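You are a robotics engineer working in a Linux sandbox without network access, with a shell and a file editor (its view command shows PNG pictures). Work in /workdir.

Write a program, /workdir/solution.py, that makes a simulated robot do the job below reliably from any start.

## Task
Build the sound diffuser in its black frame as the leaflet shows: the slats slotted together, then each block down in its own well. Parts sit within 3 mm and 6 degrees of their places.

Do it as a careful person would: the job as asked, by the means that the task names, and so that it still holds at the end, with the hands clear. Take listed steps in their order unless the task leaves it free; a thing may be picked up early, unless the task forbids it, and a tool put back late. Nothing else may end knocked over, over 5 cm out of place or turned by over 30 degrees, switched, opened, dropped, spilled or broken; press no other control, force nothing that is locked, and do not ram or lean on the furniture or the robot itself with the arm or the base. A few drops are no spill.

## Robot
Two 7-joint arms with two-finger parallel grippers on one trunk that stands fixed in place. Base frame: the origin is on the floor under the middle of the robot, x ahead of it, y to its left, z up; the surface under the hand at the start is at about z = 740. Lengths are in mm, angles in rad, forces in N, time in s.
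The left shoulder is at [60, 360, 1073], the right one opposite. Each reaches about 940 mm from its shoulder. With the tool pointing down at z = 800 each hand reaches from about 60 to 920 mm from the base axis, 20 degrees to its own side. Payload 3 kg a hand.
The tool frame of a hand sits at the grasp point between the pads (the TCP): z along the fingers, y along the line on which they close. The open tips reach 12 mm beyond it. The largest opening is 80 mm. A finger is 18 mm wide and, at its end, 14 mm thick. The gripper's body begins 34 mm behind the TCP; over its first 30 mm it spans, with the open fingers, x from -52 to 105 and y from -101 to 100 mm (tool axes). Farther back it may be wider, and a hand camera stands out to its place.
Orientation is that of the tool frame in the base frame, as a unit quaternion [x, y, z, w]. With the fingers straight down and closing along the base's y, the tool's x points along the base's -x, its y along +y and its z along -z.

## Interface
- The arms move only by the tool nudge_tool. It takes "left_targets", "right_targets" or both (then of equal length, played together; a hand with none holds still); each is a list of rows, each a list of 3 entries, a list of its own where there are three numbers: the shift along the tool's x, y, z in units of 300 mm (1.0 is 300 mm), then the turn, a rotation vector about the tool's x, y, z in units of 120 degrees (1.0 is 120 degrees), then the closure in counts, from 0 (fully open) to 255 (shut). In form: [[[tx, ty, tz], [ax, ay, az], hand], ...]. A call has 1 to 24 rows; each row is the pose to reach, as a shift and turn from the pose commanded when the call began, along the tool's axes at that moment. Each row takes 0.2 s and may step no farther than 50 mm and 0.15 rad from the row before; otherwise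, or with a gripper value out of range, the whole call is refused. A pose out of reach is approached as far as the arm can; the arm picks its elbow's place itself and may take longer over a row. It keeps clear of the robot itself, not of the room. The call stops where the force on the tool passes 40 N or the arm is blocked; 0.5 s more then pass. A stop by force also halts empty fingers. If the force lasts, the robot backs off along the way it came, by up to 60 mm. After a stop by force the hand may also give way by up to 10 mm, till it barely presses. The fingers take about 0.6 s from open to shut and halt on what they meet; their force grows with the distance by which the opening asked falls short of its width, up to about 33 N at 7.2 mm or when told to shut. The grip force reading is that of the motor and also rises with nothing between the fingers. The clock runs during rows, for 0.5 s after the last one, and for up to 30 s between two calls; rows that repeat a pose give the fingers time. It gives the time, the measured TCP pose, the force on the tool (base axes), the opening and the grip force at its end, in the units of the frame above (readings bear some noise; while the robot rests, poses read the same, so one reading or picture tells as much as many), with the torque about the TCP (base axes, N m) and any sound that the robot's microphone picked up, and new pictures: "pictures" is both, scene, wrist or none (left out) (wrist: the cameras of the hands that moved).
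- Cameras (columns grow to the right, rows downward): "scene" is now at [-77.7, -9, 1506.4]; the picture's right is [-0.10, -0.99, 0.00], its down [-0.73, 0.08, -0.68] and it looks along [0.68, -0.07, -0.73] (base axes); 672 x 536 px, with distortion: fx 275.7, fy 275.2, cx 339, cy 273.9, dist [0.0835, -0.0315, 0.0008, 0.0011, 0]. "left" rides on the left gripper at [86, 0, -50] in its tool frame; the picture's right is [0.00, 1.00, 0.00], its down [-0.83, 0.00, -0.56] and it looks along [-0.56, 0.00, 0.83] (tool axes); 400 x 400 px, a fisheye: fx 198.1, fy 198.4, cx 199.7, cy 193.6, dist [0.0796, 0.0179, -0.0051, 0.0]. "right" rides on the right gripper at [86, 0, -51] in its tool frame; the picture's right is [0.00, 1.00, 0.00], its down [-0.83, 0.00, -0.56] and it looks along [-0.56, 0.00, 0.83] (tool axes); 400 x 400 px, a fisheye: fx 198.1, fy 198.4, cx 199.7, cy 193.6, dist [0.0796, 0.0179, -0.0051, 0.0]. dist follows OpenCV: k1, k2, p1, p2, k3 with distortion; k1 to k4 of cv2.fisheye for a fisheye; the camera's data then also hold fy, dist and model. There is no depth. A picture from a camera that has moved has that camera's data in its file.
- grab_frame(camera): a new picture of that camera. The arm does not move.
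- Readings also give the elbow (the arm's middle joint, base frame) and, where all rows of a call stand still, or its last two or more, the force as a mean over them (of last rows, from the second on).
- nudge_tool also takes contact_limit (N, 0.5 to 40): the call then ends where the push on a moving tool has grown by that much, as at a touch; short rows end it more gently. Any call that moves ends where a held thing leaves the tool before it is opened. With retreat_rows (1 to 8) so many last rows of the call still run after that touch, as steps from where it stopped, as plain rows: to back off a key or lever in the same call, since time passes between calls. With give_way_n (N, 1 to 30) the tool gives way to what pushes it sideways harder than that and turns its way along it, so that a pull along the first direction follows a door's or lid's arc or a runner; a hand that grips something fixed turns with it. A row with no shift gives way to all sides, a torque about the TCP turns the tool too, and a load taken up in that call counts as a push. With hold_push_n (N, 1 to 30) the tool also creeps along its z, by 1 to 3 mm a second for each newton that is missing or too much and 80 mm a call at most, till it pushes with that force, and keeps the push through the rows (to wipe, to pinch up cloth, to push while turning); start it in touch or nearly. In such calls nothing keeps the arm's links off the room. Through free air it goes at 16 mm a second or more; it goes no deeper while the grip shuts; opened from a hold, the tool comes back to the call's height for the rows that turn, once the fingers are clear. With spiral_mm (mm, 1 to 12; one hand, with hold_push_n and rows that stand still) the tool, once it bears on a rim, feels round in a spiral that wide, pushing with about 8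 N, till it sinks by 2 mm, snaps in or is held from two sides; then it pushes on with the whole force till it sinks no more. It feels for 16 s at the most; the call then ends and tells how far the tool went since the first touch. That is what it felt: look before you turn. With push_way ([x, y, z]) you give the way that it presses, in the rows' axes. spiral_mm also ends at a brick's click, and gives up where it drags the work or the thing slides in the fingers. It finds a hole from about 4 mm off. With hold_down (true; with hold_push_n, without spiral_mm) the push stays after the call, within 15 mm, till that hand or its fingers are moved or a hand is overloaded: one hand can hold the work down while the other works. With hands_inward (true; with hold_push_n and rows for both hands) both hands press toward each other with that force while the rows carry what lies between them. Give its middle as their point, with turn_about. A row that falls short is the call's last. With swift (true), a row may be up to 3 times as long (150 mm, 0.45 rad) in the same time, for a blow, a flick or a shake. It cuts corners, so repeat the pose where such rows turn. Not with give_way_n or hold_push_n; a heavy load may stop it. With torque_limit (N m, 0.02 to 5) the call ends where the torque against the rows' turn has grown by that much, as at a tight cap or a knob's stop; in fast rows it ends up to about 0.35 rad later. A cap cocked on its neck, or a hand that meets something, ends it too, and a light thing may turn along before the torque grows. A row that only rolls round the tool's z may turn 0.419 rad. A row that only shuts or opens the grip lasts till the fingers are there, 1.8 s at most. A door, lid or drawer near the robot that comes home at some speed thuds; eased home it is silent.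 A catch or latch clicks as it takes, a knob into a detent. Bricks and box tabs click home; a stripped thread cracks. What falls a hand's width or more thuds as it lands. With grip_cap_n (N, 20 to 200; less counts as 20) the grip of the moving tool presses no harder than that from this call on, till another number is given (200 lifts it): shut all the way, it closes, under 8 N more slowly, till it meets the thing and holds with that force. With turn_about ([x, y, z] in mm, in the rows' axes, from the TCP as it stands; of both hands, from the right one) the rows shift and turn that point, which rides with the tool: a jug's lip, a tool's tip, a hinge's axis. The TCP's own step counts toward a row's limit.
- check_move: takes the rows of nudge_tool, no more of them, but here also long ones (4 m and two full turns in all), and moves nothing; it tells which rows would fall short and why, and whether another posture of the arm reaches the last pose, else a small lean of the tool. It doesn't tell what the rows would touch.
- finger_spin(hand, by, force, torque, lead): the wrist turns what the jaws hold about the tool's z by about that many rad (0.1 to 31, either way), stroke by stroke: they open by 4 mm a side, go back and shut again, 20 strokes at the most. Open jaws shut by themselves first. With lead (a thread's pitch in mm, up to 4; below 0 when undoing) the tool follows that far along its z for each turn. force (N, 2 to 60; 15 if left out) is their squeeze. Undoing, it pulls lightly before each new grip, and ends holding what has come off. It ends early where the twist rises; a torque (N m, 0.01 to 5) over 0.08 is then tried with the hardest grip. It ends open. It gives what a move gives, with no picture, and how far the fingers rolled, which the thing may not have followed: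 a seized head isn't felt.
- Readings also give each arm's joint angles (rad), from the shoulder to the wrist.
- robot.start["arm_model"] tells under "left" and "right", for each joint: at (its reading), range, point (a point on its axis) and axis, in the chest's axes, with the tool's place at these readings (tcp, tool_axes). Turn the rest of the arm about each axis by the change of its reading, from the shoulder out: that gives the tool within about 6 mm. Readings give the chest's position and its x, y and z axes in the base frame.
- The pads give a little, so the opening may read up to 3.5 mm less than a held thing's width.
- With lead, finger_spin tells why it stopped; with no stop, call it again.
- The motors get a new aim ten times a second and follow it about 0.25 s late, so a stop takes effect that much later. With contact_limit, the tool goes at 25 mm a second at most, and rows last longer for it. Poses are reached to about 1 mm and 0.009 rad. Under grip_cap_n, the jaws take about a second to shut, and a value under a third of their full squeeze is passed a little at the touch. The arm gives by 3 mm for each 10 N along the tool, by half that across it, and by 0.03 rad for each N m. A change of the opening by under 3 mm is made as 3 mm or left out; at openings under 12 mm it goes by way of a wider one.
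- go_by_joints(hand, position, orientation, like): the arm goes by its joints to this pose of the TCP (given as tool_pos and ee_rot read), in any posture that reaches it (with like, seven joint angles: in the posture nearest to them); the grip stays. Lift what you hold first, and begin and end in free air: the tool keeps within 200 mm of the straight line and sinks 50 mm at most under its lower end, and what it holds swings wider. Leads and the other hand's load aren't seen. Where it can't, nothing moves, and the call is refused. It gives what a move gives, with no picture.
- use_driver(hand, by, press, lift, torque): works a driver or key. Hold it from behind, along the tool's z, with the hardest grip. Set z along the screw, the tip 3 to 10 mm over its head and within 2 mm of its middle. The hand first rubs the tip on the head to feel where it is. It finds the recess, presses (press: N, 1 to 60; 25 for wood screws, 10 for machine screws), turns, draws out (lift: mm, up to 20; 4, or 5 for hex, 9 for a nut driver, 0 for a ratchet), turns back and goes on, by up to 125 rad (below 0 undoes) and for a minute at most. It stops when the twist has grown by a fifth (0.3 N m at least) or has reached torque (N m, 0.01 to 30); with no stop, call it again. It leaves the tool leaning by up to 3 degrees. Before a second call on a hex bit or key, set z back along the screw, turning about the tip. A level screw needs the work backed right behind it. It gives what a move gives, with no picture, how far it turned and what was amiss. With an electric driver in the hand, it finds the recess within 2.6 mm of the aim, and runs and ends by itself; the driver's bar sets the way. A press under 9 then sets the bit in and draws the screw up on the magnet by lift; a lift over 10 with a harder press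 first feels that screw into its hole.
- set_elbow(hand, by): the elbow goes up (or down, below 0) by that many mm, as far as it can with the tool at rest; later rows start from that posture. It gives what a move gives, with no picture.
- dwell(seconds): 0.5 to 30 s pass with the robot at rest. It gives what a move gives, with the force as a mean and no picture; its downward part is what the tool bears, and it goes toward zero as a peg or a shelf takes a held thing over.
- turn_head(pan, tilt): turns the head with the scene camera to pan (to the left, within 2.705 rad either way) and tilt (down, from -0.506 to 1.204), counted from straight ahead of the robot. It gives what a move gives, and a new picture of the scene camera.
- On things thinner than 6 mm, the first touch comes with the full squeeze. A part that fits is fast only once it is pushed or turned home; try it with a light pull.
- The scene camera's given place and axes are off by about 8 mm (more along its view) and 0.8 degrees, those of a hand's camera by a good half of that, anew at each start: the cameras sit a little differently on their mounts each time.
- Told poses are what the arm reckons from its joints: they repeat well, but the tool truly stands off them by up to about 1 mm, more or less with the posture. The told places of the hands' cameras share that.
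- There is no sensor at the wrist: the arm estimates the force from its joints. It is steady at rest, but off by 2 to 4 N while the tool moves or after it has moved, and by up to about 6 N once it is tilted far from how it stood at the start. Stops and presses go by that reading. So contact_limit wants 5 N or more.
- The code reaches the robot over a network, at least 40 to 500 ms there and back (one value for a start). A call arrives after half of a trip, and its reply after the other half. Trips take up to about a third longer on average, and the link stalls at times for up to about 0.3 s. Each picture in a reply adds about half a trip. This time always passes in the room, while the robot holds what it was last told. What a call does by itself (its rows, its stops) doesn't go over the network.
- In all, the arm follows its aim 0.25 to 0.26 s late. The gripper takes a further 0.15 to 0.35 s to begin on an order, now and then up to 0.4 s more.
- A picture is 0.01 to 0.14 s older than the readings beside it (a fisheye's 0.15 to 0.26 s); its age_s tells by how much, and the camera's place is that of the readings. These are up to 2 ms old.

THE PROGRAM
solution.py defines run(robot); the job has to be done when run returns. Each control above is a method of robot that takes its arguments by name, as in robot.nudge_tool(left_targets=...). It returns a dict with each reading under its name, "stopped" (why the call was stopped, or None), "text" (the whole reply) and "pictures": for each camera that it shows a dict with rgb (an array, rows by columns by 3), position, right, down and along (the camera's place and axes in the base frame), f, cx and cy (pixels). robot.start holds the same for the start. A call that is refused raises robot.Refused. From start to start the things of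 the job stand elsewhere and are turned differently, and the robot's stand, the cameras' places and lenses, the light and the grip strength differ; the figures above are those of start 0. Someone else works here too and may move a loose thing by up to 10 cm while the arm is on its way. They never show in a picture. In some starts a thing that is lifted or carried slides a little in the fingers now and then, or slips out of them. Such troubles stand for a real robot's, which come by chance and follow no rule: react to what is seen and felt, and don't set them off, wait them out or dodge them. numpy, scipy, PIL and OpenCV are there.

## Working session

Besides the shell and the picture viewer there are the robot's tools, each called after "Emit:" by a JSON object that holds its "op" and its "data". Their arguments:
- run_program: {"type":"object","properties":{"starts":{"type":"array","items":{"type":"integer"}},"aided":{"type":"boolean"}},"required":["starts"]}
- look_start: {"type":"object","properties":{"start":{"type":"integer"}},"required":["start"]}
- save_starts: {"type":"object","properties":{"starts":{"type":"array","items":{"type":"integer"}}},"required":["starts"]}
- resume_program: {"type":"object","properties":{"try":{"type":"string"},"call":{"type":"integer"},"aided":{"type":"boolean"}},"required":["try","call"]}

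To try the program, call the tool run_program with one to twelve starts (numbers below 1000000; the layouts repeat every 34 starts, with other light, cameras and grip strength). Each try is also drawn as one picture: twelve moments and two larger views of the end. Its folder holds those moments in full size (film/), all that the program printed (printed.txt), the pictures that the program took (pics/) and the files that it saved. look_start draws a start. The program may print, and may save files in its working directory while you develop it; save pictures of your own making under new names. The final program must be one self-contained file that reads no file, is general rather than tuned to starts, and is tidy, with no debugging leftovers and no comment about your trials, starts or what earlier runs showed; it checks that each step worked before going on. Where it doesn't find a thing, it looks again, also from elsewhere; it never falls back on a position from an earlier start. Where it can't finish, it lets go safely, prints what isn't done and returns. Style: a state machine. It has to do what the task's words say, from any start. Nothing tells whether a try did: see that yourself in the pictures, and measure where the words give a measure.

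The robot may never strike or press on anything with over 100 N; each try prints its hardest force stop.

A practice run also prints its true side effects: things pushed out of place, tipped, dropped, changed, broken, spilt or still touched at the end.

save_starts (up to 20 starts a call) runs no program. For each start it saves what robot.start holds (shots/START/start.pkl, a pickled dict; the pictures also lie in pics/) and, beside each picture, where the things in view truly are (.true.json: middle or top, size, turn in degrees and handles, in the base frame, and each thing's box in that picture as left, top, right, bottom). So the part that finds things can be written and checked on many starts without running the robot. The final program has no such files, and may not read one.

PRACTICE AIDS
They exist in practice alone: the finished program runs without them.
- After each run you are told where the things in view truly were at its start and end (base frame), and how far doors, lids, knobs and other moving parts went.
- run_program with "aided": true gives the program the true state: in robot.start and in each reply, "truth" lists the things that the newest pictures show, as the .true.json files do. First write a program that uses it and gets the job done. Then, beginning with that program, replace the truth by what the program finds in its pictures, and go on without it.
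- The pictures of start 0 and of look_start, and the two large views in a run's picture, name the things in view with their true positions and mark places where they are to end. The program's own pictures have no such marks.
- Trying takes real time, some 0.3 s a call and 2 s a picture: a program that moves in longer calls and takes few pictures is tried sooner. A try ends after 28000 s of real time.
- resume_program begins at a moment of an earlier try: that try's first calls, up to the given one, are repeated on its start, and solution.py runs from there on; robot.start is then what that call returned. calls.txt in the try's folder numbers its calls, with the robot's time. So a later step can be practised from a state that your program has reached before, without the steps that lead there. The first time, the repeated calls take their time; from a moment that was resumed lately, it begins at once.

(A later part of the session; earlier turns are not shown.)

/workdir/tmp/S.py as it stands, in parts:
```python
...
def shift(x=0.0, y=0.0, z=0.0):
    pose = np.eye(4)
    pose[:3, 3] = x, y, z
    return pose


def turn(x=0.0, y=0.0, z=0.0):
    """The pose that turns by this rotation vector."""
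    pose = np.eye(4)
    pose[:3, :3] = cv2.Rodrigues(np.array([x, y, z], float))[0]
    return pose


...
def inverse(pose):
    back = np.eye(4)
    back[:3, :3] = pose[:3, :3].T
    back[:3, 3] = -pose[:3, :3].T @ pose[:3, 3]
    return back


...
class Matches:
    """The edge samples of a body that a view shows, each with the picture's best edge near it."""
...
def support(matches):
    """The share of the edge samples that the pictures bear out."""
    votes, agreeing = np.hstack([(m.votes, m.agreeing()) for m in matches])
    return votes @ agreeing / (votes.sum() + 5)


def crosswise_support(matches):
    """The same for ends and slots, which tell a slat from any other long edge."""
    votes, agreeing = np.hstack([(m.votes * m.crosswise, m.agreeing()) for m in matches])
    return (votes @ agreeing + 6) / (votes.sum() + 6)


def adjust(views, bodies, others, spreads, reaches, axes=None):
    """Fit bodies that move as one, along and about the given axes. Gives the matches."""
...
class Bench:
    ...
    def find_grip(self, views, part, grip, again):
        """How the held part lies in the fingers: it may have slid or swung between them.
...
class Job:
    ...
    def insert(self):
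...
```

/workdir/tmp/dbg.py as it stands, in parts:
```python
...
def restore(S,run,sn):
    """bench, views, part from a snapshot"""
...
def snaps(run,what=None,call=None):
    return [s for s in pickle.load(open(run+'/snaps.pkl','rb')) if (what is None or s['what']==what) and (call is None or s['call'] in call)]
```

View /workdir/tmp/t.png

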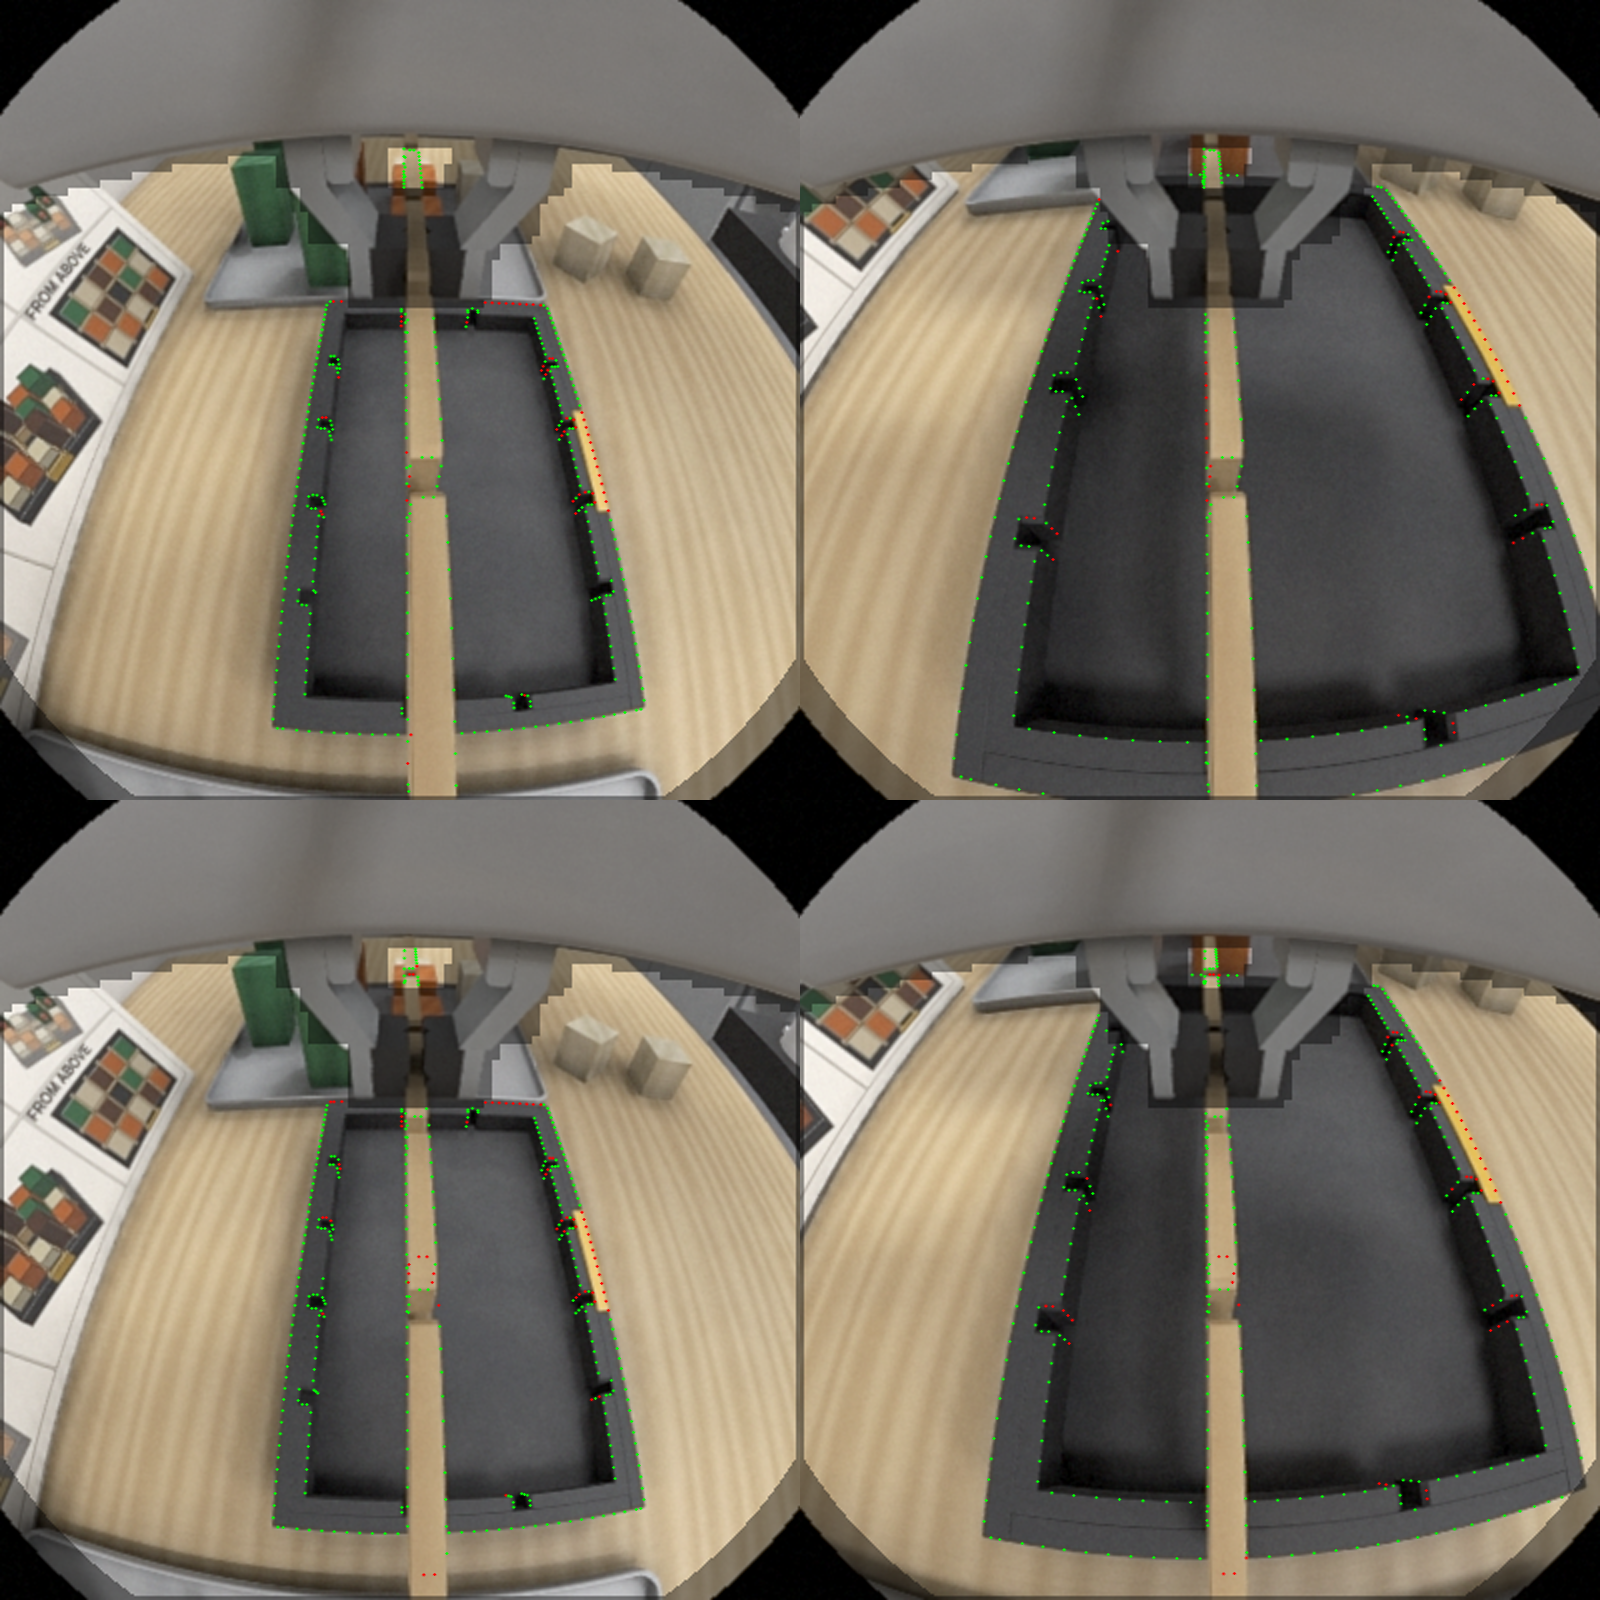

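```bash
cd /workdir; cat > tmp/t52.py <<'E'
# exhaustive multi-start grip fits on all recorded CARRY pictures -> tmp/t52_K.pkl
import sys; sys.path.insert(0,'/workdir/tmp')
from dbg import *
import S, itertools, os, warnings
warnings.simplefilter('ignore')
K=int(sys.argv[1]); out=[]
runs=[r for r in sorted(glob.glob('runs/0[23]*')) if os.path.exists(r+'/snaps.pkl') and r[5:8]>='024']
for run in runs[K::2]:
    log=open(run+'/log.txt').read()
    import re
    sns=[s for s in snaps(run) if s['what']=='grip']
    states=re.findall(r'#\d+ t\d+ (CARRY|ALIGN)\n(?:   (?!grip).*\n)*   grip',log)
    if len(states)!=len(sns): print(run,'mismatch',len(states),len(sns)); continue
    for sn,st in zip(sns,states):
        if st!='CARRY': continue
        b,V,part=restore(S,run,sn); tool=V[0].tool; grip=sn['extra']
        t=time.process_time(); old=b.find_grip(V,part,grip,False); t0=time.process_time()-t
        def marks():
            m=[S.Matches(V[0],part,b.bodies,2)]
            return S.support(m),S.crosswise_support(m)
        res=[('old',old,marks())]
        def one(tag,pose,reaches):
            part.pose=pose; S.adjust(V,[part],b.bodies,[3,1,3,0.005,0.04,0.005],reaches,tool); res.append((tag,S.inverse(part.pose)@tool,marks()))
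        one('narrow',tool@S.inverse(grip),(4,3,2,2))
        for x,z in ((6.6,0),(-6.6,0),(0,5),(0,-5)):
            one(('near',x,z),tool@S.shift(x,0,z)@S.inverse(old),(4,3,2,2))
        for slide,swing in ((6,0),(0,0.15),(0,-0.15),(12,0)):
            one(('wide',slide,swing),S.shift(z=-slide)@tool@S.turn(y=swing)@S.inverse(grip),(10,6,3,2,2))
        out.append(dict(run=run,call=sn['call'],kind=part.kind,grip=grip,res=res,t0=t0))
    print(run,len(out),flush=True)
pickle.dump(out,open(f'tmp/t52_{K}.pkl','wb'))
E
export OMP_NUM_THREADS=1 OPENBLAS_NUM_THREADS=1; (time python3 tmp/t52.py 0 > tmp/o1.txt 2>&1) 2>&1 | grep real & python3 tmp/t52.py 1 > tmp/o2.txt 2>&1; wait; tail -n 5 tmp/o1.txt tmp/o2.txt; grep -c mismatch tmp/o1.txt tmp/o2.txt
```

```text
real	1m55.684s
==> tmp/o1.txt <==
runs/030_start126 404
runs/030_start128 428
runs/030_start130 450
runs/030_start132 472
runs/032_start142 496

==> tmp/o2.txt <==
runs/030_start127 400
runs/030_start129 424
runs/030_start131 445
runs/030_start133 467
runs/032_start144 502
tmp/o1.txt:0
tmp/o2.txt:0
```

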